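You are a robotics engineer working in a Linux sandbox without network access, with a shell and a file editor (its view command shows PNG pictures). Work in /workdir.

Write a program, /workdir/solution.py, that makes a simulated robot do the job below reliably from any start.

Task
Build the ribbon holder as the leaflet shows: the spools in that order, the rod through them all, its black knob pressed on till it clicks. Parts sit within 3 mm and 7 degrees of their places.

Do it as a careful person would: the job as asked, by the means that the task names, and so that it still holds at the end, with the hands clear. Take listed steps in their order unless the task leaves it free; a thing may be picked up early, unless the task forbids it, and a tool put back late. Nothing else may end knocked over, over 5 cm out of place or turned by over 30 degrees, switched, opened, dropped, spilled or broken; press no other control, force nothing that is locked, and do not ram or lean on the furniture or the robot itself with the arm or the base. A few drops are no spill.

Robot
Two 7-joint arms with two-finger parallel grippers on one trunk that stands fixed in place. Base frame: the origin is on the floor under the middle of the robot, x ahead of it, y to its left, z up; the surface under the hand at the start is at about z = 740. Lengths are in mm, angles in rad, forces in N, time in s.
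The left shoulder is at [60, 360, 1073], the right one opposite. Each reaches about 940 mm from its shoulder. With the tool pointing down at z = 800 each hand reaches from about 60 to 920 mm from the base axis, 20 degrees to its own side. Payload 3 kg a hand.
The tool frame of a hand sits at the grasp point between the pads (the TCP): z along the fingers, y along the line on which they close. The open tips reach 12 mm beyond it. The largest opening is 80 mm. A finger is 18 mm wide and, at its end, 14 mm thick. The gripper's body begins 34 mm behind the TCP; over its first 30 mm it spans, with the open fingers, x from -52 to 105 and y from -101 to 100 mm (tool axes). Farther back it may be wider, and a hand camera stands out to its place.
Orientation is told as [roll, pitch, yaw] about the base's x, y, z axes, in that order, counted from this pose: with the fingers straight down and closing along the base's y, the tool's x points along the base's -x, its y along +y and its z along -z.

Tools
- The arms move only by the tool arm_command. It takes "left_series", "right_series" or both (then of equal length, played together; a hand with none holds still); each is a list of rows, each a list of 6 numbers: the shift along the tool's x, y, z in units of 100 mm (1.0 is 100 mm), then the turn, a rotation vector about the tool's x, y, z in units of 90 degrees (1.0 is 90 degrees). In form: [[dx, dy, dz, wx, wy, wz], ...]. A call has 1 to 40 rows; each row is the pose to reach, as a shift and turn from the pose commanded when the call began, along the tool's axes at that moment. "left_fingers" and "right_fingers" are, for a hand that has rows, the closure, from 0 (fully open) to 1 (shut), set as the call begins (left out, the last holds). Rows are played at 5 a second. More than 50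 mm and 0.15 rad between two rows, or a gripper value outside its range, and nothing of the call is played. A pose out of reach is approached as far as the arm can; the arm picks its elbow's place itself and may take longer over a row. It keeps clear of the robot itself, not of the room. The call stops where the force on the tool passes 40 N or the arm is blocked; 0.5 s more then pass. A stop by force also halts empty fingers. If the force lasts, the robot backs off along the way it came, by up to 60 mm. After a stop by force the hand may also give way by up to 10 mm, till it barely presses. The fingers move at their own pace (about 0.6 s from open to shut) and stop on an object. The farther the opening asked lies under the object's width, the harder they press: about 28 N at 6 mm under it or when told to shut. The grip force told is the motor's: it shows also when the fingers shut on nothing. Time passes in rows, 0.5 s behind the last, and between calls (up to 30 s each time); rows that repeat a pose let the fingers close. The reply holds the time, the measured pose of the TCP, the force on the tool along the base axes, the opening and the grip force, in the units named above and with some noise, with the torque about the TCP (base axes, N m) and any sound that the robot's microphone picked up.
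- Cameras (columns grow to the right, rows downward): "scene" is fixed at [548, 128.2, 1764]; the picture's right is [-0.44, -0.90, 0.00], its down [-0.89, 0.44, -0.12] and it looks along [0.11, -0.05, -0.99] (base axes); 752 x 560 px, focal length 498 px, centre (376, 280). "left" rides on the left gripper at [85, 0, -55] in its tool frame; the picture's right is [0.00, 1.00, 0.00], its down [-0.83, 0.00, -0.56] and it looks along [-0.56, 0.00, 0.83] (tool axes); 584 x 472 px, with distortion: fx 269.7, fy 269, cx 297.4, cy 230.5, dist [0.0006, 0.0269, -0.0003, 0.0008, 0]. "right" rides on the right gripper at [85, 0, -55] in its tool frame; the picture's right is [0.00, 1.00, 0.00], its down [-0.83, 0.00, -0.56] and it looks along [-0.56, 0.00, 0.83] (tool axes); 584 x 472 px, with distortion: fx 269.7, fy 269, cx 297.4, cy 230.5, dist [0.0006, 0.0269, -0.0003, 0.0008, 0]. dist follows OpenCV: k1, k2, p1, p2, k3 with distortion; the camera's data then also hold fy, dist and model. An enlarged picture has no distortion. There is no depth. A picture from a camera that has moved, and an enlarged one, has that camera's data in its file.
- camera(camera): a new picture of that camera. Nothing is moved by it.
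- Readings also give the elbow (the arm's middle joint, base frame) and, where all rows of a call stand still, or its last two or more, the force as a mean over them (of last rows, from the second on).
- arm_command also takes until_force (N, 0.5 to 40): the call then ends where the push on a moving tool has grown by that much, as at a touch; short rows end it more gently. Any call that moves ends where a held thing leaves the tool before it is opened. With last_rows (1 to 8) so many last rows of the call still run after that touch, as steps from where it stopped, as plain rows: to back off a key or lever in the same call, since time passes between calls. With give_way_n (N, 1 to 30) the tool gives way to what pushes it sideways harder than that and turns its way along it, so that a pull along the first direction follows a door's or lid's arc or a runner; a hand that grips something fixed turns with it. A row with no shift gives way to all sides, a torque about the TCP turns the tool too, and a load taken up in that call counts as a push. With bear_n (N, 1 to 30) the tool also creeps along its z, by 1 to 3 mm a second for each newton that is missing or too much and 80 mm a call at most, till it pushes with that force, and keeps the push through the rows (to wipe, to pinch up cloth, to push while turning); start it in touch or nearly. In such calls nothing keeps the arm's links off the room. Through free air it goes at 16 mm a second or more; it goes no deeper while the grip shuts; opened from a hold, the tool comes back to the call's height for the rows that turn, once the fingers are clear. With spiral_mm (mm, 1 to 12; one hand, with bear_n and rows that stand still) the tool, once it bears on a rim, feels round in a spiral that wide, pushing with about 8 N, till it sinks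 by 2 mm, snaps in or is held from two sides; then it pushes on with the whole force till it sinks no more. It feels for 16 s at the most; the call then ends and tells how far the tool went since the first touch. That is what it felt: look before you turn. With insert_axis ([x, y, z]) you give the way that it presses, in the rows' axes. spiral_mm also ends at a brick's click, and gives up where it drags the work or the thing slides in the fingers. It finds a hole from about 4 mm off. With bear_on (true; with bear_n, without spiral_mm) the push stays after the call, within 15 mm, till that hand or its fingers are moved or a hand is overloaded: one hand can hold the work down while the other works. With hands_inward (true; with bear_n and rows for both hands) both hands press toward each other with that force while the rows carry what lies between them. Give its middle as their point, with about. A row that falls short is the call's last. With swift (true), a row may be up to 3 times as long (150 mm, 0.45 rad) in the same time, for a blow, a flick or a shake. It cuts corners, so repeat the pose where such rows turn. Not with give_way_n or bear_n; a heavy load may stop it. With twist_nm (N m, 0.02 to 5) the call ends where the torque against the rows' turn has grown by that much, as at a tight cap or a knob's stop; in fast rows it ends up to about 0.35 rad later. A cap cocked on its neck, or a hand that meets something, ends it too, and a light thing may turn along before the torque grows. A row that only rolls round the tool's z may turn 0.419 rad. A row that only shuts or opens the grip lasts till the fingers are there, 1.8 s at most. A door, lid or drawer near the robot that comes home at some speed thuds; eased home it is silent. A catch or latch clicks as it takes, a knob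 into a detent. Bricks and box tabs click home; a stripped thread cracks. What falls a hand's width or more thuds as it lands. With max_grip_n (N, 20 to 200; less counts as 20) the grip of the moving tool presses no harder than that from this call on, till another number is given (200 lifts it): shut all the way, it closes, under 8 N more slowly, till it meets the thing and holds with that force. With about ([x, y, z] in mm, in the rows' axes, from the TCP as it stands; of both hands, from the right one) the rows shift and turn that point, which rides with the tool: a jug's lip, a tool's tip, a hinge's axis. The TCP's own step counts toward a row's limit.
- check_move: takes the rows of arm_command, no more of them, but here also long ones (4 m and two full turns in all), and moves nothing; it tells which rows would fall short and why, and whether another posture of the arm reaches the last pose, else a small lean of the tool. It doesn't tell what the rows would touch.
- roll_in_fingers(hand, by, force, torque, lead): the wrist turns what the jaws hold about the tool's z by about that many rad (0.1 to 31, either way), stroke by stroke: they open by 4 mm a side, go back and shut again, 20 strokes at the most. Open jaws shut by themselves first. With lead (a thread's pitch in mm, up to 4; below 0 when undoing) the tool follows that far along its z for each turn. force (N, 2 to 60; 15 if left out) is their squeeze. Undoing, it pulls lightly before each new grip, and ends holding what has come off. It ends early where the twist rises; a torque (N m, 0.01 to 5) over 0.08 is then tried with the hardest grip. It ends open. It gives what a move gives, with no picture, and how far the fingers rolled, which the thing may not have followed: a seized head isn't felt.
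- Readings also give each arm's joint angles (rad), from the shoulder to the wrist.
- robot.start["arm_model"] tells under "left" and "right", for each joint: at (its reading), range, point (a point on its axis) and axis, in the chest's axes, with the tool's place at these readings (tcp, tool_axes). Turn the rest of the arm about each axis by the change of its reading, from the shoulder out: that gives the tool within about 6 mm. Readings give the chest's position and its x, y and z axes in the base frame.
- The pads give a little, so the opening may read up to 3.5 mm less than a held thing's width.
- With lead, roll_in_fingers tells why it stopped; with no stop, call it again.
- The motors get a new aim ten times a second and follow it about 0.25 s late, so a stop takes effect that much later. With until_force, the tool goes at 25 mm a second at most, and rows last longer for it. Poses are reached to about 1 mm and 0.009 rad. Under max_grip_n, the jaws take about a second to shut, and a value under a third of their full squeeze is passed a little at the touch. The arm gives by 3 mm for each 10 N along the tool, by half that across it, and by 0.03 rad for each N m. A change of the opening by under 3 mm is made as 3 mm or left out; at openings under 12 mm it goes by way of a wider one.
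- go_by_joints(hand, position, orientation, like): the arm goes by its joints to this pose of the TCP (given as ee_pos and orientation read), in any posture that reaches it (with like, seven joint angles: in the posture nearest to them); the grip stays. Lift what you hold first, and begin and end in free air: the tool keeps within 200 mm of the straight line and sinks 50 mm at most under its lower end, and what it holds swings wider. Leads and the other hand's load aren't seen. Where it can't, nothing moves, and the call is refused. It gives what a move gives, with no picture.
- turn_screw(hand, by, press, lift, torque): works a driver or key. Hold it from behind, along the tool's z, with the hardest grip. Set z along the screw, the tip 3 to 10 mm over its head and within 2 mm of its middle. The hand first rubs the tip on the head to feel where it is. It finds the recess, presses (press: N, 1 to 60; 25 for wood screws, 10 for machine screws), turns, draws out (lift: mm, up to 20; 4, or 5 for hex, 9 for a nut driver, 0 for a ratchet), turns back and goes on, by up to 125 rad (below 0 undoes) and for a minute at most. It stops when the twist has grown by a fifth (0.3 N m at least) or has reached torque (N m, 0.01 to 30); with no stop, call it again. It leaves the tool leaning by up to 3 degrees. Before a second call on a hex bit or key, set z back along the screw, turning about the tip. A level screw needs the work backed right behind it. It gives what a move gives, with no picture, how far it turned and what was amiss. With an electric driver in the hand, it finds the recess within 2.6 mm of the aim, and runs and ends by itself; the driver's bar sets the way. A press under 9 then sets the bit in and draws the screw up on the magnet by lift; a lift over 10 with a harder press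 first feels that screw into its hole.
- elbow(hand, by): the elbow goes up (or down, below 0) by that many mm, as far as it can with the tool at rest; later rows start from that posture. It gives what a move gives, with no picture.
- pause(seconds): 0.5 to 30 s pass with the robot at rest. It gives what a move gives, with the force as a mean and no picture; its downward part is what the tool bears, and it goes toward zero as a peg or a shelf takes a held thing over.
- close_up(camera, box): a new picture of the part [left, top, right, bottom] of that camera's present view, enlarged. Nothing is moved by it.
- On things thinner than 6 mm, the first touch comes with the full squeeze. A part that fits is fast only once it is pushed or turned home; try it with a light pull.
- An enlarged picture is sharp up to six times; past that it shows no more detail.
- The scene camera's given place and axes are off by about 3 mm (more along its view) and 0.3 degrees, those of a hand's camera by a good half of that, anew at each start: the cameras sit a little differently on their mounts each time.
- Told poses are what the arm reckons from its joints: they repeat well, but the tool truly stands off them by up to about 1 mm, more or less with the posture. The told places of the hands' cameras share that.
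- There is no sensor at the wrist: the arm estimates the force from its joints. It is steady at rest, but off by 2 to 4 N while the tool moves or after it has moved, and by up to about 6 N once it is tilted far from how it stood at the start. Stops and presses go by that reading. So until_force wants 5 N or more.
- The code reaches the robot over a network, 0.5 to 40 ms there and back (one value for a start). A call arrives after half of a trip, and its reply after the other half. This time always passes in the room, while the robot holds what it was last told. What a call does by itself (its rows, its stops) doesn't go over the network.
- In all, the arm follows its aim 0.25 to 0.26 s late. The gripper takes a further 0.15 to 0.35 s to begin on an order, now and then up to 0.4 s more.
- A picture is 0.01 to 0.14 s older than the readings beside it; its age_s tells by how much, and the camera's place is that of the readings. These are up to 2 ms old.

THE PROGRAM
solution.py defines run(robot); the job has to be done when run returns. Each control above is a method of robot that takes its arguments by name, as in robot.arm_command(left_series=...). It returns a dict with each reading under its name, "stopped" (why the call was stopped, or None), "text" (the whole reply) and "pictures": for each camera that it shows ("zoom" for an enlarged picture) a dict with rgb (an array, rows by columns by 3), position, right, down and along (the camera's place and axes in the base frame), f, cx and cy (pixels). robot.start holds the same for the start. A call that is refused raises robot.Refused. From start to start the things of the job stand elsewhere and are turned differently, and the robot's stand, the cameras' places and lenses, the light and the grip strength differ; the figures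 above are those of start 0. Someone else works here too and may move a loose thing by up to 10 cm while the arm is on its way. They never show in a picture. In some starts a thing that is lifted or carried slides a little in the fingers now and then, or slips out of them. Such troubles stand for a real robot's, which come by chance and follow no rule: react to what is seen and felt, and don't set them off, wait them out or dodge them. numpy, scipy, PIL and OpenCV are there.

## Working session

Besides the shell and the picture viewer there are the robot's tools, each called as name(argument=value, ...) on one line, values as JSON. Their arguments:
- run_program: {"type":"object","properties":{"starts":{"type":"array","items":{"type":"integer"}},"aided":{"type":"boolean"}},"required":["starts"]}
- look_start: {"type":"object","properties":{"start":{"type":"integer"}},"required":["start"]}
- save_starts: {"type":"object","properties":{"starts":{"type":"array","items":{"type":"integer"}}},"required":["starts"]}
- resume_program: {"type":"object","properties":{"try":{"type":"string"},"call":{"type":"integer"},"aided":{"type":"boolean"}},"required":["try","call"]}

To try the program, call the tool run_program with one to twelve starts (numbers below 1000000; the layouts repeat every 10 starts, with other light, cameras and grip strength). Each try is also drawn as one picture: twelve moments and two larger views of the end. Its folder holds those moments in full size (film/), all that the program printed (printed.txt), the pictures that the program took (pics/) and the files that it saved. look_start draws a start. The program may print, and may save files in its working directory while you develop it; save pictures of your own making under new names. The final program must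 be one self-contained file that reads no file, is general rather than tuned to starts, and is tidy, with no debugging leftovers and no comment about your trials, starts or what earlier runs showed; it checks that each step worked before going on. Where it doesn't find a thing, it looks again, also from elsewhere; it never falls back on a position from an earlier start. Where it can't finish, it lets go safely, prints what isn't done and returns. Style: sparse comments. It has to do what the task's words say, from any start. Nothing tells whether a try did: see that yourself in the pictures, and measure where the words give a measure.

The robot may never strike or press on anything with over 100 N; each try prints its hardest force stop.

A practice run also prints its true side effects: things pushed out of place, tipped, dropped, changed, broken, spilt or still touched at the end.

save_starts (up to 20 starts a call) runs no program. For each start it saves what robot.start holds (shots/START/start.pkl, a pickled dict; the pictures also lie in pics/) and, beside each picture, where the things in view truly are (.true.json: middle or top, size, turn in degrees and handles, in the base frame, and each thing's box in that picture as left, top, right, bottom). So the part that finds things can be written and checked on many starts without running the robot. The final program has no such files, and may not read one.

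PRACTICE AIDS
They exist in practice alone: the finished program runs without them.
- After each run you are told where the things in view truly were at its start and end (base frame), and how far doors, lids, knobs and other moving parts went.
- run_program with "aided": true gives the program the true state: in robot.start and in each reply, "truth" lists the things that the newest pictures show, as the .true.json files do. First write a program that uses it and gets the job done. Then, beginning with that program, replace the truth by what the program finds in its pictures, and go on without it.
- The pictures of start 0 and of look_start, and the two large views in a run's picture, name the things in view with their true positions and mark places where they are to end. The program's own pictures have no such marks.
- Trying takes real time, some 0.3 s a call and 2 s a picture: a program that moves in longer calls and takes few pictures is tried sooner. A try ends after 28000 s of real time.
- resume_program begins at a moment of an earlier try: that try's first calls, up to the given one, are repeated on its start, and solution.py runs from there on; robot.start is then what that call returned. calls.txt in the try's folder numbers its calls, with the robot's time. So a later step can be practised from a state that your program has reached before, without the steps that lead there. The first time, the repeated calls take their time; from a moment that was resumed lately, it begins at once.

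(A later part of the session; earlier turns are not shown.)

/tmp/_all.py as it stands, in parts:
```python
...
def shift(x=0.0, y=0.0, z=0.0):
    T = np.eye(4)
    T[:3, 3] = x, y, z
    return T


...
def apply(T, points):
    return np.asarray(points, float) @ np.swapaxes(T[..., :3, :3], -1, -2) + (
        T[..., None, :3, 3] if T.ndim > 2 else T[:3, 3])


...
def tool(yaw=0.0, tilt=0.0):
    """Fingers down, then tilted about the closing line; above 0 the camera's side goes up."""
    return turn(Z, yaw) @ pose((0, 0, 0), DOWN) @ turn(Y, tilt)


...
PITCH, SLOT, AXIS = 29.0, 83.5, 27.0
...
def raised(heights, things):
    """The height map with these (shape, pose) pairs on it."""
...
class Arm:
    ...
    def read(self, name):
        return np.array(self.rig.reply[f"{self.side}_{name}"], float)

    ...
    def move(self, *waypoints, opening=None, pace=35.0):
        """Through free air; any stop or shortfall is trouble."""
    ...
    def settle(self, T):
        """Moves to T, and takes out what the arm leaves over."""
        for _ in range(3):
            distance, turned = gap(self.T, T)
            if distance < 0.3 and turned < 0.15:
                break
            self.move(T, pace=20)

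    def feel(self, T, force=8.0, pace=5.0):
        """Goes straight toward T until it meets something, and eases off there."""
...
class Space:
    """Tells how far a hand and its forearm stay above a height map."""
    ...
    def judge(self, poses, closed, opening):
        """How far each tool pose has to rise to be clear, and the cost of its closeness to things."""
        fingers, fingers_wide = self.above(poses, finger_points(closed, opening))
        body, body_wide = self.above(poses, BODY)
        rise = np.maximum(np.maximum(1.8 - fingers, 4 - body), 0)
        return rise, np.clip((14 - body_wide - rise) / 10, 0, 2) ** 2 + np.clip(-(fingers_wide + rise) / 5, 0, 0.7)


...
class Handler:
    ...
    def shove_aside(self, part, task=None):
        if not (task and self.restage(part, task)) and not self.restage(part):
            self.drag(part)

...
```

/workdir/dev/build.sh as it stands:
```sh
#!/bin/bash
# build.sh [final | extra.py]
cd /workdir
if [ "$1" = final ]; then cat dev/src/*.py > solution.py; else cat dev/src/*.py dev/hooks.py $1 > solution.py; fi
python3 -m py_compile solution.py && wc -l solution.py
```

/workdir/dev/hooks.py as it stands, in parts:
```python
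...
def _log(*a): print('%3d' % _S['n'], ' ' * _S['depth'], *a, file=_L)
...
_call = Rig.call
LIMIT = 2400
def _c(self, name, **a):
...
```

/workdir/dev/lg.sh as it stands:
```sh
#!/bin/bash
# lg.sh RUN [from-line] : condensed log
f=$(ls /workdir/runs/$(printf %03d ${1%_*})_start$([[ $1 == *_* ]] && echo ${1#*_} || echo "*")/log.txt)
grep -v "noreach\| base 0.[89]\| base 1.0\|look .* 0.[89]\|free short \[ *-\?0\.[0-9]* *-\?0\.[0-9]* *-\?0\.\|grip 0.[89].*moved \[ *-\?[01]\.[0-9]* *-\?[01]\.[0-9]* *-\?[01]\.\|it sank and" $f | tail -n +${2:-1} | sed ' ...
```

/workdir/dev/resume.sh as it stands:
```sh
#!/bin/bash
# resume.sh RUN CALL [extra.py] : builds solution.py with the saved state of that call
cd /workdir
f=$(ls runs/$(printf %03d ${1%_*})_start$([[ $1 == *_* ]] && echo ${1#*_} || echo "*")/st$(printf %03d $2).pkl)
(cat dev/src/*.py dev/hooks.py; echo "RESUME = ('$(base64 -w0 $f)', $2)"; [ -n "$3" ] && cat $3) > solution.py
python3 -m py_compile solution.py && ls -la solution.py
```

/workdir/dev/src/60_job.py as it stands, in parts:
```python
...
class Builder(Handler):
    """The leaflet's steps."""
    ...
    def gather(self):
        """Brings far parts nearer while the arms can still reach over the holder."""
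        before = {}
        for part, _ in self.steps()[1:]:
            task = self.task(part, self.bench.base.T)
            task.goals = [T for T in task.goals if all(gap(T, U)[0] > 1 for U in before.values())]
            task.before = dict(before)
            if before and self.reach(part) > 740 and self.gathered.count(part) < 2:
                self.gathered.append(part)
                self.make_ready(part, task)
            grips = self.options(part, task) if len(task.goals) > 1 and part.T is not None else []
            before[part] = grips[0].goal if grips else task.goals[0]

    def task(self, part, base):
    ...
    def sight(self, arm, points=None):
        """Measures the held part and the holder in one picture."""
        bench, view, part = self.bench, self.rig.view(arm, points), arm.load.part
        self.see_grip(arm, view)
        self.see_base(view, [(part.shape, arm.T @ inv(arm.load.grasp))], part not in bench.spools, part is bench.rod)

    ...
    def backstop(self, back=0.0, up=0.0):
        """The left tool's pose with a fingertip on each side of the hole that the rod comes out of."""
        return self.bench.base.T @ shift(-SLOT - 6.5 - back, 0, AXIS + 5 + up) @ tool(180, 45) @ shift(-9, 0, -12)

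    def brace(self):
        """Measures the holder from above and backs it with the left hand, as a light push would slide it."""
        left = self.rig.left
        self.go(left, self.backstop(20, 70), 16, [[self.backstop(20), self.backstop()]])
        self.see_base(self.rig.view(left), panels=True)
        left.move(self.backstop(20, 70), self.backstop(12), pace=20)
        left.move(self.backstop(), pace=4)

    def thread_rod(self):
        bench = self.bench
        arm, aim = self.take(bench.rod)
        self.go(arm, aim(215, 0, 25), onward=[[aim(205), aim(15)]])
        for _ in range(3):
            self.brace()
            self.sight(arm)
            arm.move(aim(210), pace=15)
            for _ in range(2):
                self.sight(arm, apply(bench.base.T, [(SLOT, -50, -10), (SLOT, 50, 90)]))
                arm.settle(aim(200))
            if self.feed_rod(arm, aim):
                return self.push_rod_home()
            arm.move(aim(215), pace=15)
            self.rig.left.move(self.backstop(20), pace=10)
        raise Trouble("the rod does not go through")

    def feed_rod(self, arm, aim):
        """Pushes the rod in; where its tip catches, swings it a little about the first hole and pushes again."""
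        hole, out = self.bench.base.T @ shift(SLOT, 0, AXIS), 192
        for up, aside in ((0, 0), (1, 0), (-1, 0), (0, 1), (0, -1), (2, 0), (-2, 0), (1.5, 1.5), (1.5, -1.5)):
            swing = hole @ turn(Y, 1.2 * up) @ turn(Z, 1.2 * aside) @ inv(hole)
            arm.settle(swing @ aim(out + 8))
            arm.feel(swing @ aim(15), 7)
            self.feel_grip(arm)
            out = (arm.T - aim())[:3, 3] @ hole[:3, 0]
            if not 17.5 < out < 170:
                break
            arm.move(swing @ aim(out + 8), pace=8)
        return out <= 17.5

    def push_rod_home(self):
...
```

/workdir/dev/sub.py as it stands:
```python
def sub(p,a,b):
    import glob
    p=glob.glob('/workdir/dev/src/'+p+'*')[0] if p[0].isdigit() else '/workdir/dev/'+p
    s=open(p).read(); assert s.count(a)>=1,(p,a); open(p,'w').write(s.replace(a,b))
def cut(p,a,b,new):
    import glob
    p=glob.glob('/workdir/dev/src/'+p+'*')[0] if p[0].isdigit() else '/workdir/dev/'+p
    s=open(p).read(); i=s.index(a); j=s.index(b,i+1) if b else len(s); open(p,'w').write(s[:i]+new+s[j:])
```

View /tmp/a.png

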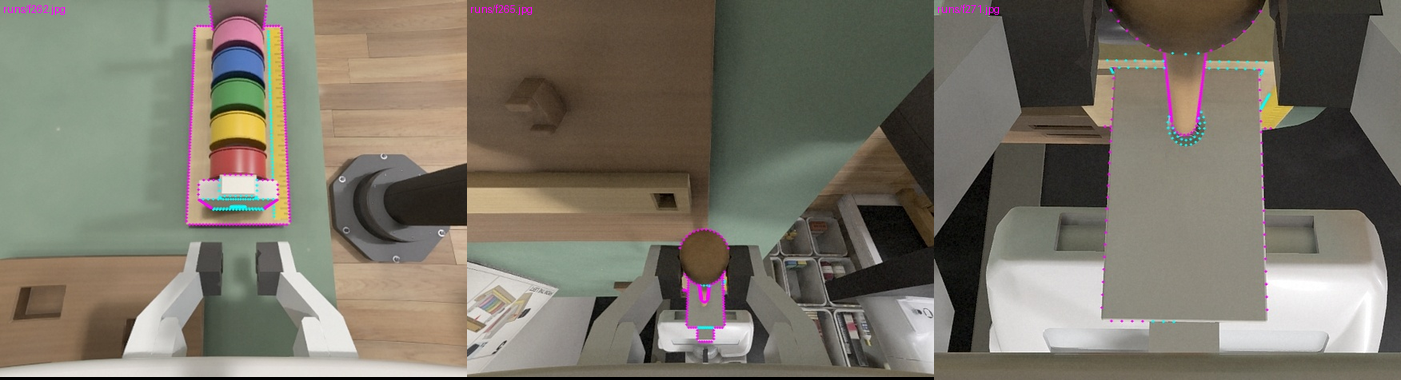

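resume_program(try="032_start115", call=247)

```text
start 115: the program ran to its end; ended at 400 s after 38 calls; force stops 0; side effects: none; picture: runs/034_start115/film.png
truly, at the start (base frame, mm): ribbon holder base middle [783.0, -45.0, 751.0], turned 48.0 degrees; satin ribbon spool middle [795.0, 148.0, 771.0], turned 38.0 degrees; satin ribbon spool middle [705.0, 231.0, 771.0], turned 38.0 degrees; satin ribbon spool middle [795.0, 258.0, 771.0], turned 38.0 degrees; satin ribbon spool middle [705.0, 175.0, 771.0], turned 38.0 degrees; satin ribbon spool middle [795.0, 203.0, 771.0], turned 38.0 degrees; end panel middle [608.0, -25.0, 746.0], turned 131.0 degrees; end panel middle [757.0, -229.0, 754.0], turned -14.0 degrees; spool rod middle [769.0, -379.0, 764.0], turned -90.0 degrees; top rail middle [741.0, -309.0, 754.0], turned 0.0 degrees; rod knob middle [645.0, -196.0, 758.0], turned 44.0 degrees; reel board middle [750.0, 203.0, 747.0], turned -90.0 degrees; holder parts board middle [768.0, -304.0, 752.0], turned -90.0 degrees
truly, at the end (base frame, mm): ribbon holder base middle [631.0, -16.0, 751.0], turned -90.0 degrees; satin ribbon spool middle [630.0, 42.0, 778.0], turned -180.0 degrees; satin ribbon spool middle [630.0, 13.0, 778.0], turned 0.0 degrees; satin ribbon spool middle [631.0, -16.0, 778.0], turned -180.0 degrees; satin ribbon spool middle [631.0, -45.0, 778.0], turned 0.0 degrees; satin ribbon spool middle [631.0, -74.0, 778.0], turned 0.0 degrees; end panel middle [630.0, 68.0, 796.0], turned 90.0 degrees; end panel middle [631.0, -100.0, 796.0], turned -90.0 degrees; spool rod middle [630.0, -18.0, 778.0], turned 0.0 degrees; top rail middle [741.0, -309.0, 754.0], turned 0.0 degrees; rod knob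 middle [645.0, -196.0, 758.0], turned 44.0 degrees; reel board middle [751.0, 203.0, 747.0], turned -90.0 degrees; holder parts board middle [768.0, -304.0, 752.0], turned -90.0 degrees
DEV STOP
```

```bash
cd /workdir; sed 's/  */ /g' runs/034_start115/log.txt | cut -c1-135 | head -45
```

```text
247 == thread_rod wall 0
253 look rod 0.98 [ 672.4 -379.5 764. ] moved [-0. 0.5 -0. ] [0. 0.1 0.2]
255 feel right free short [ 0.1 0.8 -1. ] F [ 0.8 -0.4 0.9]
257 picked rod right c3.1 [ 671.4 -381.3 770.9] y-0.1 t-21.8 -> [ 630.2 -116.9 783.9] y90.1 t-22.1 w20.7
262 base 0.91 [630.4 -18.1 749.1] moved [ 0.3 -0.7 -1.9] [-0. 0. -0.]
265 grip 0.92 [ 631.1 -331.3 799.9] moved [ 0.2 -0.4 -1.1] [-1.2 0. -0. ]
265 base 0.93 [630. -18.2 750.8] moved [-0.4 -0. -0.2] [ 0. -0. -0.]
267 grip 0.98 [ 630.1 -327.1 777.6] moved [-0.1 0.3 -0.2] [ 1.5 0. -0.2]
267 base 0.93 [630. -18.2 750.6] moved [-0. -0.1 -0.4] [0. 0. 0.]
271 grip 0.98 [ 630. -315. 777.7] moved [-0.1 1.1 -0.2] [ 0. 0. -0.]
271 base 0.90 [629.9 -18.7 750.9] moved [-0.1 -0.4 -0.1] [ 0. 0. -0.]
278 feel right free short [-0.2 0.7 0. ] F [1.7 0.5 0.8]
282 feel right hit short [ 1.1 -4.1 0.1] F [-0.1 -2.2 0.4]
282 touch right -2.9
285 base 0.92 [630.6 -14.7 749.2] moved [ 0.7 3.9 -1.8] [-0.1 0. 0.3]
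285 END wall 96
```

```bash
cd /workdir && cat > /tmp/x.py <<'EOF'
LIMIT = 600
def _stop(self, *a): raise KeyboardInterrupt
Builder.press_knob = _stop
_fr = Builder.feed_rod
_D = [(0, 2.5), (0, -2.5), (2.5, 0)]
def _f(self, arm, aim):
    for dy, dz in _D:
        _log('--- error', dy, dz)
        r = _fr(self, arm, lambda x=0.0: aim(x, dy * (x < 190), dz * (x < 190)))
        _log('result', r)
        arm.move(aim(215), pace=15); self.rig.left.move(self.backstop(20), pace=10); self.brace(); self.sight(arm); arm.move(aim(210), pace=15)
        for _ in range(2):
            self.sight(arm, apply(self.bench.base.T, [(SLOT, -50, -10), (SLOT, 50, 90)])); arm.settle(aim(200))
    return _fr(self, arm, aim)
Builder.feed_rod = _f
EOF
dev/resume.sh 32_115 247 /tmp/x.py
```

```text
-rw-r--r-- 1 agent agent 2640004 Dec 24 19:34 solution.py
```

resume_program(try="032_start115", call=247)

```text
start 115: the program ran to its end; ended at 501 s after 130 calls; force stops 0; side effects: none; picture: runs/035_start115/film.png
truly, at the start (base frame, mm): ribbon holder base middle [783.0, -45.0, 751.0], turned 48.0 degrees; satin ribbon spool middle [795.0, 148.0, 771.0], turned 38.0 degrees; satin ribbon spool middle [705.0, 231.0, 771.0], turned 38.0 degrees; satin ribbon spool middle [795.0, 258.0, 771.0], turned 38.0 degrees; satin ribbon spool middle [705.0, 175.0, 771.0], turned 38.0 degrees; satin ribbon spool middle [795.0, 203.0, 771.0], turned 38.0 degrees; end panel middle [608.0, -25.0, 746.0], turned 131.0 degrees; end panel middle [757.0, -229.0, 754.0], turned -14.0 degrees; spool rod middle [769.0, -379.0, 764.0], turned -90.0 degrees; top rail middle [741.0, -309.0, 754.0], turned 0.0 degrees; rod knob middle [645.0, -196.0, 758.0], turned 44.0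 degrees; reel board middle [750.0, 203.0, 747.0], turned -90.0 degrees; holder parts board middle [768.0, -304.0, 752.0], turned -90.0 degrees
truly, at the end (base frame, mm): ribbon holder base middle [630.0, -9.0, 751.0], turned -90.0 degrees; satin ribbon spool middle [630.0, 49.0, 778.0], turned -180.0 degrees; satin ribbon spool middle [630.0, 20.0, 778.0], turned -180.0 degrees; satin ribbon spool middle [630.0, -9.0, 778.0], turned -180.0 degrees; satin ribbon spool middle [630.0, -38.0, 778.0], turned 180.0 degrees; satin ribbon spool middle [630.0, -66.0, 778.0], turned 6.0 degrees; end panel middle [630.0, 75.0, 796.0], turned -88.0 degrees; end panel middle [630.0, -93.0, 796.0], turned -105.0 degrees; spool rod middle [630.0, -11.0, 778.0], turned 0.0 degrees; top rail middle [741.0, -309.0, 754.0], turned 0.0 degrees; rod knob middle [645.0, -183.0, 751.0], turned 0.0 degrees; reel board middle [751.0, 203.0, 747.0], turned -90.0 degrees; holder parts board middle [768.0, -304.0, 752.0], turned -90.0 degrees; leaflet middle [1075.0, -41.0, 873.0], turned -97.0 degrees
DEV STOP
```

```bash
cd /workdir; sed 's/  */ /g' runs/035_start115/log.txt | cut -c1-135 | grep -v " base 0.[89]" | tail -n +8 | head -60
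```

```text
274 --- error 0 2.5
278 feel right free short [0.6 1. 0. ] F [ 0.6 -0.4 0.3]
278 result True
286 grip 0.94 [ 629.8 -333.3 777.9] moved [ 0.2 -1.1 0.4] [-1.4 0. 0.4]
288 grip 0.97 [ 631.3 -326.3 777.4] moved [-0. 0.3 -0.2] [ 1.1 0. -0.2]
292 grip 0.97 [ 630.5 -315. 777.4] moved [-0.1 0.9 -0.2] [ 0. -0. -0.]
295 --- error 0 -2.5
299 feel right hit short [ -0. -11.6 0.7] F [ 0.3 1. -0.1]
304 feel right hit short [ 0.2 -10.2 -0. ] F [ 2.2 -0.9 3. ]
309 feel right hit short [ 0.1 -7.6 -0.1] F [ 1.4 0. -1.1]
314 feel right hit short [ 0.8 -7.3 0.6] F [ 0.4 -1.8 -0.3]
319 feel right hit short [ 0.1 -4.4 0.1] F [ 0.4 -0.5 0.9]
324 feel right hit short [ 0.2 -6.3 -0. ] F [ 1.5 -0.2 -0.7]
329 feel right free short [ 0.1 -0.4 0.8] F [-0.9 -1.1 3. ]
329 result True
337 grip 0.93 [ 630.9 -332.9 776.3] moved [ 0.3 -1.7 0.4] [-0.4 -0. 0.3]
339 grip 0.98 [ 630.3 -318.5 777.4] moved [-0.1 0.5 -0.2] [ 1.5 0. -0.2]
343 grip 0.98 [ 629.6 -308. 776.4] moved [-0.1 0.9 -0.2] [ 0.1 0. -0. ]
346 --- error 2.5 0
350 feel right free short [-0.8 -0.3 0.7] F [ 0.7 -1.6 -0.1]
350 result True
358 grip 0.85 [ 629.6 -323.4 777.1] moved [-0.1 0.4 -0.2] [-0.2 -0. -0.1]
360 grip 0.96 [ 630.8 -318. 777. ] moved [0.1 0.3 0.1] [ 0.2 0. -0. ]
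363 grip 0.98 [ 630.8 -308.5 777.4] moved [ 0. 0.6 -0.1] [ 0. -0. 0.]
370 feel right free short [-0.8 -0.2 0. ] F [1.9 0.2 0.2]
374 feel right hit short [ 0.4 -5.8 0.6] F [1.1 0.3 0.7]
374 touch right -1.2
377 END wall 420
```

```bash
cd /workdir && cat > /tmp/e.py <<'EOF'
exec(open('dev/sub.py').read())
sub('60','((0, 0), (1, 0), (-1, 0), (0, 1), (0, -1), (2, 0), (-2, 0), (1.5, 1.5), (1.5, -1.5))','((0, 0), (-1, 0), (-2, 0), (1, 0), (-0.5, 1), (-0.5, -1), (-3, 0), (2, 0))')
sub('60','''            arm.feel(swing @ aim(15), 7)
''','''            arm.feel(swing @ aim(15, 0, 0.7), 7)
''')
sub('60','''            arm.move(swing @ aim(out + 8), pace=8)
''','''            arm.move(swing @ aim(out + 8), pace=8)
            self.rig.left.settle(self.backstop())
''')
sub('60','''    def thread_rod(self):
        bench = self.bench
''','''    def clear_lane(self):
        """Moves aside what the hands would brush as they work along the holder's axis."""
        bench, base = self.bench, self.bench.base.T
        tools = np.array([base @ shift(x, 0, AXIS + 1) @ tool(180, -24) for x in range(115, 330, 12)]
                         + [self.backstop(back, -5) for back in (0, 12, 24)])
        for part in (bench.knob, bench.rail):
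            if part.T is not None and Space(raised(0 * bench.ground, [(part.shape, part.T)])).judge(tools, 0, 36)[0].any():
                self.shove_aside(part, self.task(part, base))

    def thread_rod(self):
        bench = self.bench
        self.clear_lane()
''')
sub('60','''        before = {}
        for part, _ in''','''        self.clear_lane()
        before = {}
        for part, _ in''')
EOF
python3 /tmp/e.py; sed -i 's/^LIMIT = 2400/LIMIT = 4200/' dev/hooks.py; dev/build.sh
```

```text
2219 solution.py
```

run_program(starts=[120,121,122,123,124,125,126,127,128,129])

```text
start 120: the program ran to its end; ended at 727 s after 514 calls; force stops 1, the hardest at 40 N; side effects: none; picture: runs/036_start120/film.png
truly, at the start (base frame, mm): ribbon holder base middle [733.0, 63.0, 751.0], turned 51.0 degrees; satin ribbon spool middle [795.0, 248.0, 771.0], turned 38.0 degrees; satin ribbon spool middle [705.0, 331.0, 771.0], turned 38.0 degrees; satin ribbon spool middle [795.0, 358.0, 771.0], turned 38.0 degrees; satin ribbon spool middle [705.0, 275.0, 771.0], turned 38.0 degrees; satin ribbon spool middle [795.0, 303.0, 771.0], turned 38.0 degrees; end panel middle [600.0, 256.0, 746.0], turned 88.0 degrees; end panel middle [727.0, -127.0, 754.0], turned 3.0 degrees; spool rod middle [751.0, -270.0, 764.0], turned -90.0 degrees; top rail middle [723.0, -200.0, 754.0], turned 0.0 degrees; rod knob middle [897.0, 101.0, 750.0], turned -15.0 degrees; holder parts board middle [750.0, -195.0, 752.0], turned -90.0 degrees; reel board middle [750.0, 303.0, 747.0], turned -90.0 degrees
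truly, at the end (base frame, mm): ribbon holder base middle [632.0, 56.0, 751.0], turned -89.0 degrees; satin ribbon spool middle [631.0, 114.0, 778.0], turned 1.0 degrees; satin ribbon spool middle [632.0, 85.0, 778.0], turned 1.0 degrees; satin ribbon spool middle [632.0, 56.0, 778.0], turned 1.0 degrees; satin ribbon spool middle [632.0, 27.0, 778.0], turned 1.0 degrees; satin ribbon spool middle [632.0, -2.0, 778.0], turned -179.0 degrees; end panel middle [633.0, -28.0, 796.0], turned 92.0 degrees; end panel middle [631.0, 140.0, 796.0], turned -85.0 degrees; spool rod middle [632.0, 53.0, 778.0], turned 1.0 degrees; top rail middle [632.0, 56.0, 834.0], turned 90.0 degrees; rod knob middle [631.0, 157.0, 778.0], turned -179.0 degrees
The ribbon holder is built.

start 121: the program ran to its end; ended at 627 s after 465 calls; force stops 0; side effects: none; picture: runs/036_start121/film.png
truly, at the start (base frame, mm): ribbon holder base middle [796.0, -159.0, 751.0], turned -102.0 degrees; satin ribbon spool middle [795.0, 48.0, 771.0], turned 38.0 degrees; satin ribbon spool middle [705.0, 131.0, 771.0], turned 38.0 degrees; satin ribbon spool middle [795.0, 158.0, 771.0], turned 38.0 degrees; satin ribbon spool middle [705.0, 75.0, 771.0], turned 38.0 degrees; satin ribbon spool middle [795.0, 103.0, 771.0], turned 38.0 degrees; end panel middle [935.0, -267.0, 746.0], turned -121.0 degrees; end panel middle [637.0, -177.0, 746.0], turned 7.0 degrees; spool rod middle [730.0, -497.0, 764.0], turned -91.0 degrees; top rail middle [704.0, -383.0, 754.0], turned -151.0 degrees; rod knob middle [633.0, -278.0, 750.0], turned -91.0 degrees; reel board middle [750.0, 103.0, 747.0], turned -90.0 degrees; holder parts board middle [730.0, -421.0, 752.0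], turned -91.0 degrees
truly, at the end (base frame, mm): ribbon holder base middle [632.0, -111.0, 751.0], turned -91.0 degrees; satin ribbon spool middle [634.0, -54.0, 778.0], turned 179.0 degrees; satin ribbon spool middle [633.0, -82.0, 778.0], turned 179.0 degrees; satin ribbon spool middle [632.0, -111.0, 778.0], turned -1.0 degrees; satin ribbon spool middle [632.0, -140.0, 778.0], turned 179.0 degrees; satin ribbon spool middle [631.0, -169.0, 778.0], turned -1.0 degrees; end panel middle [630.0, -195.0, 796.0], turned 89.0 degrees; end panel middle [634.0, -27.0, 796.0], turned -92.0 degrees; spool rod middle [632.0, -115.0, 778.0], turned -1.0 degrees; top rail middle [632.0, -111.0, 834.0], turned -91.0 degrees; rod knob middle [635.0, -11.0, 778.0], turned -1.0 degrees; holder parts board middle [730.0, -421.0, 752.0], turned -91.0 degrees
The ribbon holder is built.

start 122: the program ran to its end; ended at 598 s after 370 calls; force stops 0; side effects: none; picture: runs/036_start122/film.png
truly, at the start (base frame, mm): ribbon holder base middle [756.0, -77.0, 751.0], turned -113.0 degrees; satin ribbon spool middle [795.0, 98.0, 771.0], turned 38.0 degrees; satin ribbon spool middle [705.0, 181.0, 771.0], turned 38.0 degrees; satin ribbon spool middle [795.0, 208.0, 771.0], turned 38.0 degrees; satin ribbon spool middle [705.0, 125.0, 771.0], turned 38.0 degrees; satin ribbon spool middle [795.0, 153.0, 771.0], turned 38.0 degrees; end panel middle [866.0, -282.0, 754.0], turned 13.0 degrees; end panel middle [612.0, -178.0, 746.0], turned -94.0 degrees; spool rod middle [757.0, -457.0, 764.0], turned -87.0 degrees; top rail middle [726.0, -388.0, 754.0], turned 3.0 degrees; rod knob middle [636.0, -331.0, 758.0], turned -115.0 degrees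; reel board middle [750.0, 153.0, 747.0], turned -90.0 degrees; holder parts board middle [753.0, -382.0, 752.0], turned -87.0 degrees
truly, at the end (base frame, mm): ribbon holder base middle [690.0, -67.0, 751.0], turned -70.0 degrees; satin ribbon spool middle [670.0, -13.0, 778.0], turned -160.0 degrees; satin ribbon spool middle [680.0, -40.0, 778.0], turned -160.0 degrees; satin ribbon spool middle [690.0, -67.0, 778.0], turned -160.0 degrees; satin ribbon spool middle [700.0, -95.0, 778.0], turned -160.0 degrees; satin ribbon spool middle [710.0, -122.0, 778.0], turned -160.0 degrees; end panel middle [719.0, -146.0, 796.0], turned -70.0 degrees; end panel middle [661.0, 12.0, 796.0], turned 110.0 degrees; spool rod middle [691.0, -70.0, 778.0], turned 20.0 degrees; top rail middle [690.0, -67.0, 834.0], turned 110.0 degrees; rod knob middle [656.0, 28.0, 778.0], turned 20.0 degrees; holder parts board middle [753.0, -382.0, 752.0], turned -87.0 degrees
The ribbon holder is built.

start 123: the program ran to its end; ended at 949 s after 738 calls; force stops 0; side effects: none; picture: runs/036_start123/film.png
truly, at the start (base frame, mm): ribbon holder base middle [824.0, 80.0, 751.0], turned 47.0 degrees; satin ribbon spool middle [795.0, 248.0, 771.0], turned 38.0 degrees; satin ribbon spool middle [705.0, 331.0, 771.0], turned 38.0 degrees; satin ribbon spool middle [795.0, 358.0, 771.0], turned 38.0 degrees; satin ribbon spool middle [705.0, 275.0, 771.0], turned 38.0 degrees; satin ribbon spool middle [795.0, 303.0, 771.0], turned 38.0 degrees; end panel middle [628.0, 137.0, 746.0], turned 2.0 degrees; end panel middle [632.0, -3.0, 746.0], turned -91.0 degrees; spool rod middle [784.0, -278.0, 764.0], turned -80.0 degrees; top rail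 middle [745.0, -214.0, 754.0], turned 10.0 degrees; rod knob middle [645.0, -290.0, 758.0], turned 105.0 degrees; holder parts board middle [770.0, -204.0, 752.0], turned -80.0 degrees; yellow t-shirt middle [772.0, -473.0, 762.0], its own corners (two of the hem, then the upper outer ends) [[721.0, -480.0, 745.0], [740.0, -471.0, 742.0], [810.0, -530.0, 741.0], [688.0, -395.0, 741.0]], the middle of its top edge [820.0, -429.0, 742.0], 22% lying open
truly, at the end (base frame, mm): ribbon holder base middle [715.0, 25.0, 751.0], turned -110.0 degrees; satin ribbon spool middle [734.0, 80.0, 778.0], turned -20.0 degrees; satin ribbon spool middle [725.0, 52.0, 778.0], turned -20.0 degrees; satin ribbon spool middle [715.0, 25.0, 778.0], turned -20.0 degrees; satin ribbon spool middle [705.0, -2.0, 778.0], turned -20.0 degrees; satin ribbon spool middle [696.0, -30.0, 778.0], turned -20.0 degrees; end panel middle [743.0, 104.0, 796.0], turned 73.0 degrees; end panel middle [687.0, -54.0, 796.0], turned -79.0 degrees; spool rod middle [714.0, 23.0, 778.0], turned -20.0 degrees; top rail middle [745.0, -214.0, 754.0], turned 9.0 degrees; rod knob middle [749.0, 120.0, 778.0], turned -20.0 degrees
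Not in place: top rail

start 124: the program ran to its end; ended at 512 s after 351 calls; force stops 0; side effects: none; picture: runs/036_start124/film.png
truly, at the start (base frame, mm): ribbon holder base middle [769.0, -60.0, 751.0], turned -94.0 degrees; satin ribbon spool middle [790.0, 151.0, 771.0], turned 37.0 degrees; satin ribbon spool middle [702.0, 236.0, 771.0], turned 36.0 degrees; satin ribbon spool middle [793.0, 260.0, 771.0], turned 36.0 degrees; satin ribbon spool middle [700.0, 180.0, 771.0], turned 37.0 degrees; satin ribbon spool middle [791.0, 206.0, 771.0], turned 36.0 degrees; end panel middle [649.0, -174.0, 751.0], turned 75.0 degrees; end panel middle [849.0, -222.0, 754.0], turned 160.0 degrees; spool rod middle [732.0, -380.0, 764.0], turned -87.0 degrees; top rail middle [700.0, -311.0, 754.0], turned 3.0 degrees; rod knob middle [897.0, -98.0, 750.0], turned 33.0 degrees; reel board middle [746.0, 207.0, 747.0], turned -91.0 degrees; holder parts board middle [727.0, -305.0, 752.0], turned -87.0 degrees; yellow t-shirt middle [772.0, -573.0, 762.0], its own corners (two of the hem, then the upper outer ends) [[721.0, -580.0, 745.0], [740.0, -571.0, 742.0], [810.0, -630.0, 741.0], [688.0, -495.0, 741.0]], the middle of its top edge [820.0, -529.0, 742.0], 22% lying open
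truly, at the end (base frame, mm): ribbon holder base middle [627.0, -7.0, 751.0], turned -88.0 degrees; satin ribbon spool middle [625.0, 51.0, 778.0], turned 2.0 degrees; satin ribbon spool middle [626.0, 22.0, 778.0], turned 2.0 degrees; satin ribbon spool middle [627.0, -7.0, 778.0], turned 2.0 degrees; satin ribbon spool middle [628.0, -36.0, 778.0], turned 2.0 degrees; satin ribbon spool middle [629.0, -65.0, 778.0], turned 2.0 degrees; end panel middle [630.0, -91.0, 796.0], turned -86.0 degrees; end panel middle [625.0, 77.0, 796.0], turned 93.0 degrees; spool rod middle [628.0, -10.0, 778.0], turned 2.0 degrees; top rail middle [628.0, -7.0, 834.0], turned 92.0 degrees; rod knob middle [624.0, 93.0, 778.0], turned -178.0 degrees; holder parts board middle [727.0, -304.0, 752.0], turned -87.0 degrees
The ribbon holder is built.

start 125: the program ran to its end; ended at 721 s after 471 calls; force stops 0; side effects: none; picture: runs/036_start125/film.png
truly, at the start (base frame, mm): ribbon holder base middle [783.0, -45.0, 751.0], turned 48.0 degrees; satin ribbon spool middle [795.0, 148.0, 771.0], turned 38.0 degrees; satin ribbon spool middle [705.0, 231.0, 771.0], turned 38.0 degrees; satin ribbon spool middle [795.0, 258.0, 771.0], turned 38.0 degrees; satin ribbon spool middle [705.0, 175.0, 771.0], turned 38.0 degrees; satin ribbon spool middle [795.0, 203.0, 771.0], turned 38.0 degrees; end panel middle [608.0, -25.0, 746.0], turned 131.0 degrees; end panel middle [757.0, -229.0, 754.0], turned -14.0 degrees; spool rod middle [769.0, -379.0, 764.0], turned -90.0 degrees; top rail middle [741.0, -309.0, 754.0], turned 0.0 degrees; rod knob middle [645.0, -196.0, 758.0], turned 44.0 degrees; holder parts board middle [768.0, -304.0,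 752.0], turned -90.0 degrees; reel board middle [750.0, 203.0, 747.0], turned -90.0 degrees; yellow t-shirt middle [772.0, -573.0, 762.0], its own corners (two of the hem, then the upper outer ends) [[721.0, -580.0, 745.0], [740.0, -571.0, 742.0], [810.0, -630.0, 741.0], [688.0, -495.0, 741.0]], the middle of its top edge [820.0, -529.0, 742.0], 22% lying open
truly, at the end (base frame, mm): ribbon holder base middle [630.0, -16.0, 751.0], turned -88.0 degrees; satin ribbon spool middle [628.0, 42.0, 778.0], turned 2.0 degrees; satin ribbon spool middle [629.0, 13.0, 778.0], turned 2.0 degrees; satin ribbon spool middle [630.0, -16.0, 778.0], turned -178.0 degrees; satin ribbon spool middle [631.0, -45.0, 778.0], turned 2.0 degrees; satin ribbon spool middle [632.0, -74.0, 778.0], turned 2.0 degrees; end panel middle [633.0, -100.0, 796.0], turned 93.0 degrees; end panel middle [627.0, 68.0, 796.0], turned -89.0 degrees; spool rod middle [630.0, -19.0, 778.0], turned 2.0 degrees; top rail middle [630.0, -16.0, 834.0], turned 92.0 degrees; rod knob middle [627.0, 85.0, 778.0], turned -178.0 degrees
The ribbon holder is built.

start 126: the program ran to its end; ended at 512 s after 377 calls; force stops 0; side effects: none; picture: runs/036_start126/film.png
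truly, at the start (base frame, mm): ribbon holder base middle [817.0, -93.0, 751.0], turned -19.0 degrees; satin ribbon spool middle [795.0, 98.0, 771.0], turned 38.0 degrees; satin ribbon spool middle [705.0, 181.0, 771.0], turned 38.0 degrees; satin ribbon spool middle [795.0, 208.0, 771.0], turned 38.0 degrees; satin ribbon spool middle [705.0, 125.0, 771.0], turned 38.0 degrees; satin ribbon spool middle [795.0, 153.0, 771.0], turned 38.0 degrees; end panel middle [586.0, -13.0, 746.0], turned -89.0 degrees; end panel middle [597.0, -155.0, 746.0], turned -103.0 degrees; spool rod middle [773.0, -451.0, 764.0], turned -94.0 degrees; top rail middle [751.0, -379.0, 754.0], turned -4.0 degrees; rod knob middle [662.0, -203.0, 750.0], turned -44.0 degrees; reel board middle [750.0, 153.0, 747.0], turned -90.0 degrees; holder parts board middle [778.0, -376.0, 752.0], turned -94.0 degrees
truly, at the end (base frame, mm): ribbon holder base middle [698.0, -68.0, 751.0], turned -70.0 degrees; satin ribbon spool middle [679.0, -14.0, 778.0], turned 20.0 degrees; satin ribbon spool middle [688.0, -41.0, 778.0], turned 20.0 degrees; satin ribbon spool middle [698.0, -68.0, 778.0], turned 20.0 degrees; satin ribbon spool middle [708.0, -96.0, 778.0], turned -160.0 degrees; satin ribbon spool middle [718.0, -122.0, 778.0], turned -160.0 degrees; end panel middle [727.0, -147.0, 796.0], turned -69.0 degrees; end panel middle [670.0, 11.0, 796.0], turned 109.0 degrees; spool rod middle [699.0, -71.0, 778.0], turned 20.0 degrees; top rail middle [699.0, -68.0, 834.0], turned -70.0 degrees; rod knob middle [664.0, 26.0, 778.0], turned 20.0 degrees
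The ribbon holder is built.

start 127: the program ran to its end; ended at 618 s after 447 calls; force stops 0; side effects: none; picture: runs/036_start127/film.png
truly, at the start (base frame, mm): ribbon holder base middle [745.0, -49.0, 751.0], turned -138.0 degrees; satin ribbon spool middle [795.0, 148.0, 771.0], turned 38.0 degrees; satin ribbon spool middle [705.0, 231.0, 771.0], turned 38.0 degrees; satin ribbon spool middle [795.0, 258.0, 771.0], turned 38.0 degrees; satin ribbon spool middle [705.0, 175.0, 771.0], turned 38.0 degrees; satin ribbon spool middle [795.0, 203.0, 771.0], turned 38.0 degrees; end panel middle [674.0, -223.0, 754.0], turned -5.0 degrees; end panel middle [888.0, -298.0, 752.0], turned -73.0 degrees; spool rod middle [726.0, -373.0, 764.0], turned -95.0 degrees; top rail middle [683.0, -286.0, 754.0], turned -2.0 degrees; rod knob middle [812.0, -309.0, 758.0], turned 63.0 degrees; reel board middle [750.0, 203.0, 747.0], turned -90.0 degrees; holder parts board middle [732.0, -298.0, 752.0], turned -95.0 degrees; yellow t-shirt middle [772.0, -573.0, 762.0], its own corners (two of the hem, then the upper outer ends) [[721.0, -580.0, 745.0], [740.0, -571.0, 742.0], [810.0, -630.0, 741.0], [688.0, -495.0, 741.0]], the middle of its top edge [820.0, -529.0, 742.0], 22% lying open
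truly, at the end (base frame, mm): ribbon holder base middle [631.0, -14.0, 751.0], turned -90.0 degrees; satin ribbon spool middle [631.0, 43.0, 778.0], turned 0.0 degrees; satin ribbon spool middle [631.0, 14.0, 778.0], turned 0.0 degrees; satin ribbon spool middle [631.0, -15.0, 778.0], turned 0.0 degrees; satin ribbon spool middle [631.0, -43.0, 778.0], turned 0.0 degrees; satin ribbon spool middle [630.0, -72.0, 778.0], turned 0.0 degrees; end panel middle [631.0, -98.0, 796.0], turned 89.0 degrees; end panel middle [631.0, 70.0, 796.0], turned -90.0 degrees; spool rod middle [631.0, -17.0, 778.0], turned 0.0 degrees; top rail middle [631.0, -14.0, 834.0], turned 90.0 degrees; rod knob middle [631.0, 86.0, 778.0], turned 180.0 degrees; holder parts board middle [733.0, -298.0, 752.0], turned -95.0 degrees
The ribbon holder is built.

start 128: the program ran to its end; ended at 634 s after 431 calls; force stops 0; side effects: none; picture: runs/036_start128/film.png
truly, at the start (base frame, mm): ribbon holder base middle [809.0, -99.0, 751.0], turned -7.0 degrees; satin ribbon spool middle [795.0, 98.0, 771.0], turned 38.0 degrees; satin ribbon spool middle [705.0, 181.0, 771.0], turned 38.0 degrees; satin ribbon spool middle [795.0, 208.0, 771.0], turned 38.0 degrees; satin ribbon spool middle [705.0, 125.0, 771.0], turned 38.0 degrees; satin ribbon spool middle [795.0, 153.0, 771.0], turned 38.0 degrees; end panel middle [682.0, -265.0, 754.0], turned 57.0 degrees; end panel middle [628.0, -84.0, 746.0], turned -101.0 degrees; spool rod middle [751.0, -420.0, 764.0], turned -90.0 degrees; top rail middle [723.0, -350.0, 754.0], turned 0.0 degrees; rod knob middle [698.0, -497.0, 750.0], turned -16.0 degrees; reel board middle [750.0, 153.0, 747.0],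 turned -90.0 degrees; holder parts board middle [750.0, -345.0, 752.0], turned -90.0 degrees; yellow t-shirt middle [772.0, -623.0, 762.0], its own corners (two of the hem, then the upper outer ends) [[721.0, -630.0, 745.0], [740.0, -621.0, 742.0], [810.0, -680.0, 741.0], [688.0, -545.0, 741.0]], the middle of its top edge [820.0, -579.0, 742.0], 22% lying open
truly, at the end (base frame, mm): ribbon holder base middle [630.0, -54.0, 751.0], turned -91.0 degrees; satin ribbon spool middle [631.0, 4.0, 778.0], turned -1.0 degrees; satin ribbon spool middle [630.0, -25.0, 778.0], turned -1.0 degrees; satin ribbon spool middle [630.0, -54.0, 778.0], turned -1.0 degrees; satin ribbon spool middle [630.0, -83.0, 778.0], turned -1.0 degrees; satin ribbon spool middle [629.0, -112.0, 778.0], turned -1.0 degrees; end panel middle [631.0, 30.0, 796.0], turned 90.0 degrees; end panel middle [629.0, -138.0, 796.0], turned -90.0 degrees; spool rod middle [630.0, -57.0, 778.0], turned -1.0 degrees; top rail middle [630.0, -54.0, 834.0], turned 90.0 degrees; rod knob middle [631.0, 47.0, 778.0], turned 179.0 degrees
The ribbon holder is built.

start 129: the program ran to its end; ended at 552 s after 341 calls; force stops 0; side effects: none; picture: runs/036_start129/film.png
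truly, at the start (base frame, mm): ribbon holder base middle [743.0, -144.0, 751.0], turned 136.0 degrees; satin ribbon spool middle [795.0, 48.0, 771.0], turned 38.0 degrees; satin ribbon spool middle [705.0, 131.0, 771.0], turned 38.0 degrees; satin ribbon spool middle [795.0, 158.0, 771.0], turned 38.0 degrees; satin ribbon spool middle [705.0, 75.0, 771.0], turned 38.0 degrees; satin ribbon spool middle [795.0, 103.0, 771.0], turned 38.0 degrees; end panel middle [917.0, -213.0, 746.0], turned 88.0 degrees; end panel middle [764.0, -325.0, 754.0], turned -175.0 degrees; spool rod middle [751.0, -470.0, 764.0], turned -90.0 degrees; top rail middle [707.0, -408.0, 754.0], turned -1.0 degrees; rod knob middle [668.0, -325.0, 758.0], turned 76.0 degrees; reel board middle [750.0, 103.0, 747.0], turned -90.0 degrees; holder parts board middle [750.0, -395.0, 752.0], turned -90.0 degrees
truly, at the end (base frame, mm): ribbon holder base middle [633.0, -122.0, 751.0], turned -90.0 degrees; satin ribbon spool middle [633.0, -64.0, 778.0], turned 0.0 degrees; satin ribbon spool middle [633.0, -93.0, 778.0], turned 180.0 degrees; satin ribbon spool middle [633.0, -122.0, 778.0], turned 0.0 degrees; satin ribbon spool middle [633.0, -151.0, 778.0], turned 0.0 degrees; satin ribbon spool middle [632.0, -180.0, 778.0], turned 0.0 degrees; end panel middle [632.0, -206.0, 796.0], turned -88.0 degrees; end panel middle [634.0, -38.0, 796.0], turned 86.0 degrees; spool rod middle [633.0, -125.0, 778.0], turned -1.0 degrees; top rail middle [633.0, -121.0, 834.0], turned 89.0 degrees; rod knob middle [634.0, -21.0, 778.0], turned 179.0 degrees; holder parts board middle [750.0, -395.0, 752.0], turned -90.0 degrees
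The ribbon holder is built.
```

```bash
cd /workdir; for s in 0 1 2 4 5 6 7 8 9; do echo "--- 12$s"; grep "TROUBLE\|CRASH\|STOP\|SWING\|restage\|drag \|search\|shove\|worm\|thud" runs/036_start12$s/log.txt | grep -v "it sank" | sed 's/  */ /g' | cut -c1-95 | tr '\n' '|'; echo; done; dev/lg.sh 36_123 1 120 | sed -n '/lower top rail/,$p' | head -24; grep "TROUBLE\|CRASH" runs/036_start123/log.txt | sed 's/  */ /g' | cut -c1-100 | head -8
```

```text
--- 120
 32 STOP stopped in row 19 (left hand): the held thing left the tool; the commanded pose is now| 32 TROUBLE in lay_base the left arm stopped on its way: stopped in row 19 (left hand): the hel| 33 TROUBLE the base slipped out of the fingers| 37 search base| 57 restage first panel | 64 TROUBLE in pick there is no way to take the first panel| 64 restage first panel | 64 drag first panel| 78 restage first panel | 84 TROUBLE in pick the fingers met something above the first panel| 92 restage first panel | 98 TROUBLE in pick the fingers met something above the first panel|104 restage first panel |143 restage second panel |291 STOP stopped in row 2 (left hand): the force on the tool passed its limit at 40 N (the read|291 TROUBLE in lower the left arm stopped on its way: stopped in row 2 (left hand): the force o|368 restage knob |424 TROUBLE in press_knob the knob has turned in the fingers|436 TROUBLE in put_away go_by_joints was refused: it found no way there; nothing moved|
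--- 121
 21 shove_aside first panel | 21 restage first panel | 53 restage second panel | 53 drag second panel| 56 restage second panel | 56 drag second panel| 95 SWING|113 worm [-0.1 -1.8 -2.4] [ 0.1 -0.2 2. ] F [-2.7 0.6 6.4]|129 restage first panel |129 drag first panel|135 restage first panel |135 drag first panel|204 TROUBLE in pick the first panel is never where it is expected|383 restage knob |431 worm [ -0.2 -15.7 -3.4] [ 0.8 -0. -0.1] F [ 0. 1.8 -0.9]|
--- 122
 39 restage pink spool | 58 restage second panel | 78 restage second panel |161 worm [ 0.2 -0.6 -7.5] [-0.1 -0.3 1.4] F [ 1.4 -0.9 6.1]|204 worm [-1.2 0.8 -0.2] [-0.3 -0.3 -0.1] F [ 5. -2.4 12.3]|254 restage rod |290 restage knob |
--- 124
 38 restage knob | 67 STOP stopped in row 7 (right hand): the held thing left the tool; the commanded pose is now| 67 TROUBLE in lower the right arm stopped on its way: stopped in row 7 (right hand): the held | 68 TROUBLE the second panel slipped out of the fingers| 73 search second panel| 99 restage first panel |134 worm [ 0.2 -0.9 -1.5] [ 0.3 -0. 3. ] F [3.8 1.1 7.5]|244 worm [-0.4 -0.1 -7.1] [-0.3 -0.4 1.2] F [ 1.6 -3.8 7.4]|
--- 125
 21 shove_aside first panel | 21 restage first panel | 54 shove_aside knob | 54 restage knob | 75 restage first panel |101 STOP stopped in row 4 (right hand): the held thing left the tool; the commanded pose is now|101 TROUBLE in lower the right arm stopped on its way: stopped in row 4 (right hand): the held |102 TROUBLE the first panel slipped out of the fingers|107 search first panel|129 worm [ -0.4 -0.4 -12.5] [0.3 0.3 3.6] F [ 0.8 -0.9 7. ]|133 restage second panel |168 worm [ -0.6 -0.8 -11.9] [0.2 0.1 1.3] F [ 4.2 -0.8 6.4]|268 STOP stopped in row 9 (left hand): the held thing left the tool; the commanded pose is now |268 SOUND heard: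 thud|268 TROUBLE in lower the left arm stopped on its way: stopped in row 9 (left hand): the held th|269 TROUBLE the pink spool slipped out of the fingers|273 search pink spool|277 restage pink spool |315 worm [-2. 2.3 -0.2] [-0.2 0. 0.1] F [-0.7 -5.2 7.5]|322 TROUBLE in lower the pink spool does not sit in its place|332 TROUBLE in pick there is no way to take the pink spool|332 restage pink spool |332 drag pink spool|332 TROUBLE in drag the pink spool can be neither taken nor drawn nearer|337 search pink spool|340 restage pink spool |413 restage knob |
--- 126
 38 shove_aside top rail | 38 restage top rail | 54 restage pink spool |231 worm [ 0.7 -3.7 -9. ] [ 0.3 0.2 -0.2] F [-1.8 1.6 1.6]|270 restage knob |294 SWING|304 TROUBLE in press_knob the knob has turned in the fingers|
--- 127
 31 TROUBLE in pick the fingers did not close on the base| 36 TROUBLE in see_base the base is not where it was| 36 search base| 56 restage knob | 56 drag knob| 60 restage knob | 78 restage second panel | 78 drag second panel| 81 restage second panel | 81 drag second panel| 90 restage second panel |134 TROUBLE in restage go_by_joints was refused: it found no way there; nothing moved|151 restage second panel |167 restage second panel |
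--- 128
 21 shove_aside first panel | 21 restage first panel | 53 restage first panel |108 restage second panel |256 shove_aside top rail |256 restage top rail |268 STOP stopped in row 6 (right hand): the held thing left the tool; the commanded pose is now|268 TROUBLE in restage the right arm stopped on its way: stopped in row 6 (right hand): the hel|269 TROUBLE the top rail slipped out of the fingers|274 search top rail|314 restage knob |327 STOP stopped in row 7 (right hand): the held thing left the tool; the commanded pose is now|327 TROUBLE in restage the right arm stopped on its way: stopped in row 7 (right hand): the hel|328 TROUBLE the knob slipped out of the fingers|333 search knob|336 restage knob |354 restage knob |
--- 129
 38 shove_aside knob | 38 restage knob | 56 restage second panel | 56 drag second panel| 59 restage second panel | 59 drag second panel| 68 restage second panel |309 worm [ 0. -14.4 -2.7] [ 1.3 0.1 -0.2] F [-0.9 1.6 -0.5]|
344 == lower top rail wall 902
352 feel right free short [-0.2 -1.1 0.2] F [-0.4 0.8 0. ]
354 picked top rail right c2.1 [ 744.1 -215.7 762.7] y10.6 t3.9 -> [714.1 24.3 841.2] y70.3 t4.0 w33.2
357 TROUBLE in see_base the base is not where it was
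357 == clear_hands wall 930
359 put_away right
364 feel right hit short [ 0.4 -0.5 3.6] F [-2.2 -0.8 0.4]
373 == lower top rail wall 961
381 picked top rail right c2.1 [ 744.5 -215.6 762.2] y10.6 t3.9 -> [715.7 24.8 841.1] y70.3 t3.9 w33.2
384 TROUBLE in see_base the base is not where it was
384 == clear_hands wall 986
386 put_away right
391 feel right hit short [ 0.6 -1. 3.5] F [-1.6 -0.3 1.4]
400 == lower top rail wall 1016
408 picked top rail right c2.1 [ 745.5 -216.4 761.9] y10.2 t3.9 -> [715.6 25. 840.6] y70.1 t3.9 w33.2
411 TROUBLE in see_base the base is not where it was
411 == clear_hands wall 1038
413 put_away right
419 feel right free short [1. 0.8 2.9] F [-2.6 -0.1 7.3]
429 == lower top rail wall 1068
437 picked top rail right c2.1 [ 745.9 -215.8 762.1] y9.9 t4.3 -> [715.4 24.5 841.6] y70.2 t4.4 w33.2
440 TROUBLE in see_base the base is not where it was
440 == clear_hands wall 1094
442 put_away right
357 TROUBLE in see_base the base is not where it was
384 TROUBLE in see_base the base is not where it was
411 TROUBLE in see_base the base is not where it was
440 TROUBLE in see_base the base is not where it was
467 TROUBLE in see_base the base is not where it was
494 TROUBLE in see_base the base is not where it was
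521 TROUBLE in see_base the base is not where it was
559 TROUBLE in see_base the base is not where it was
```

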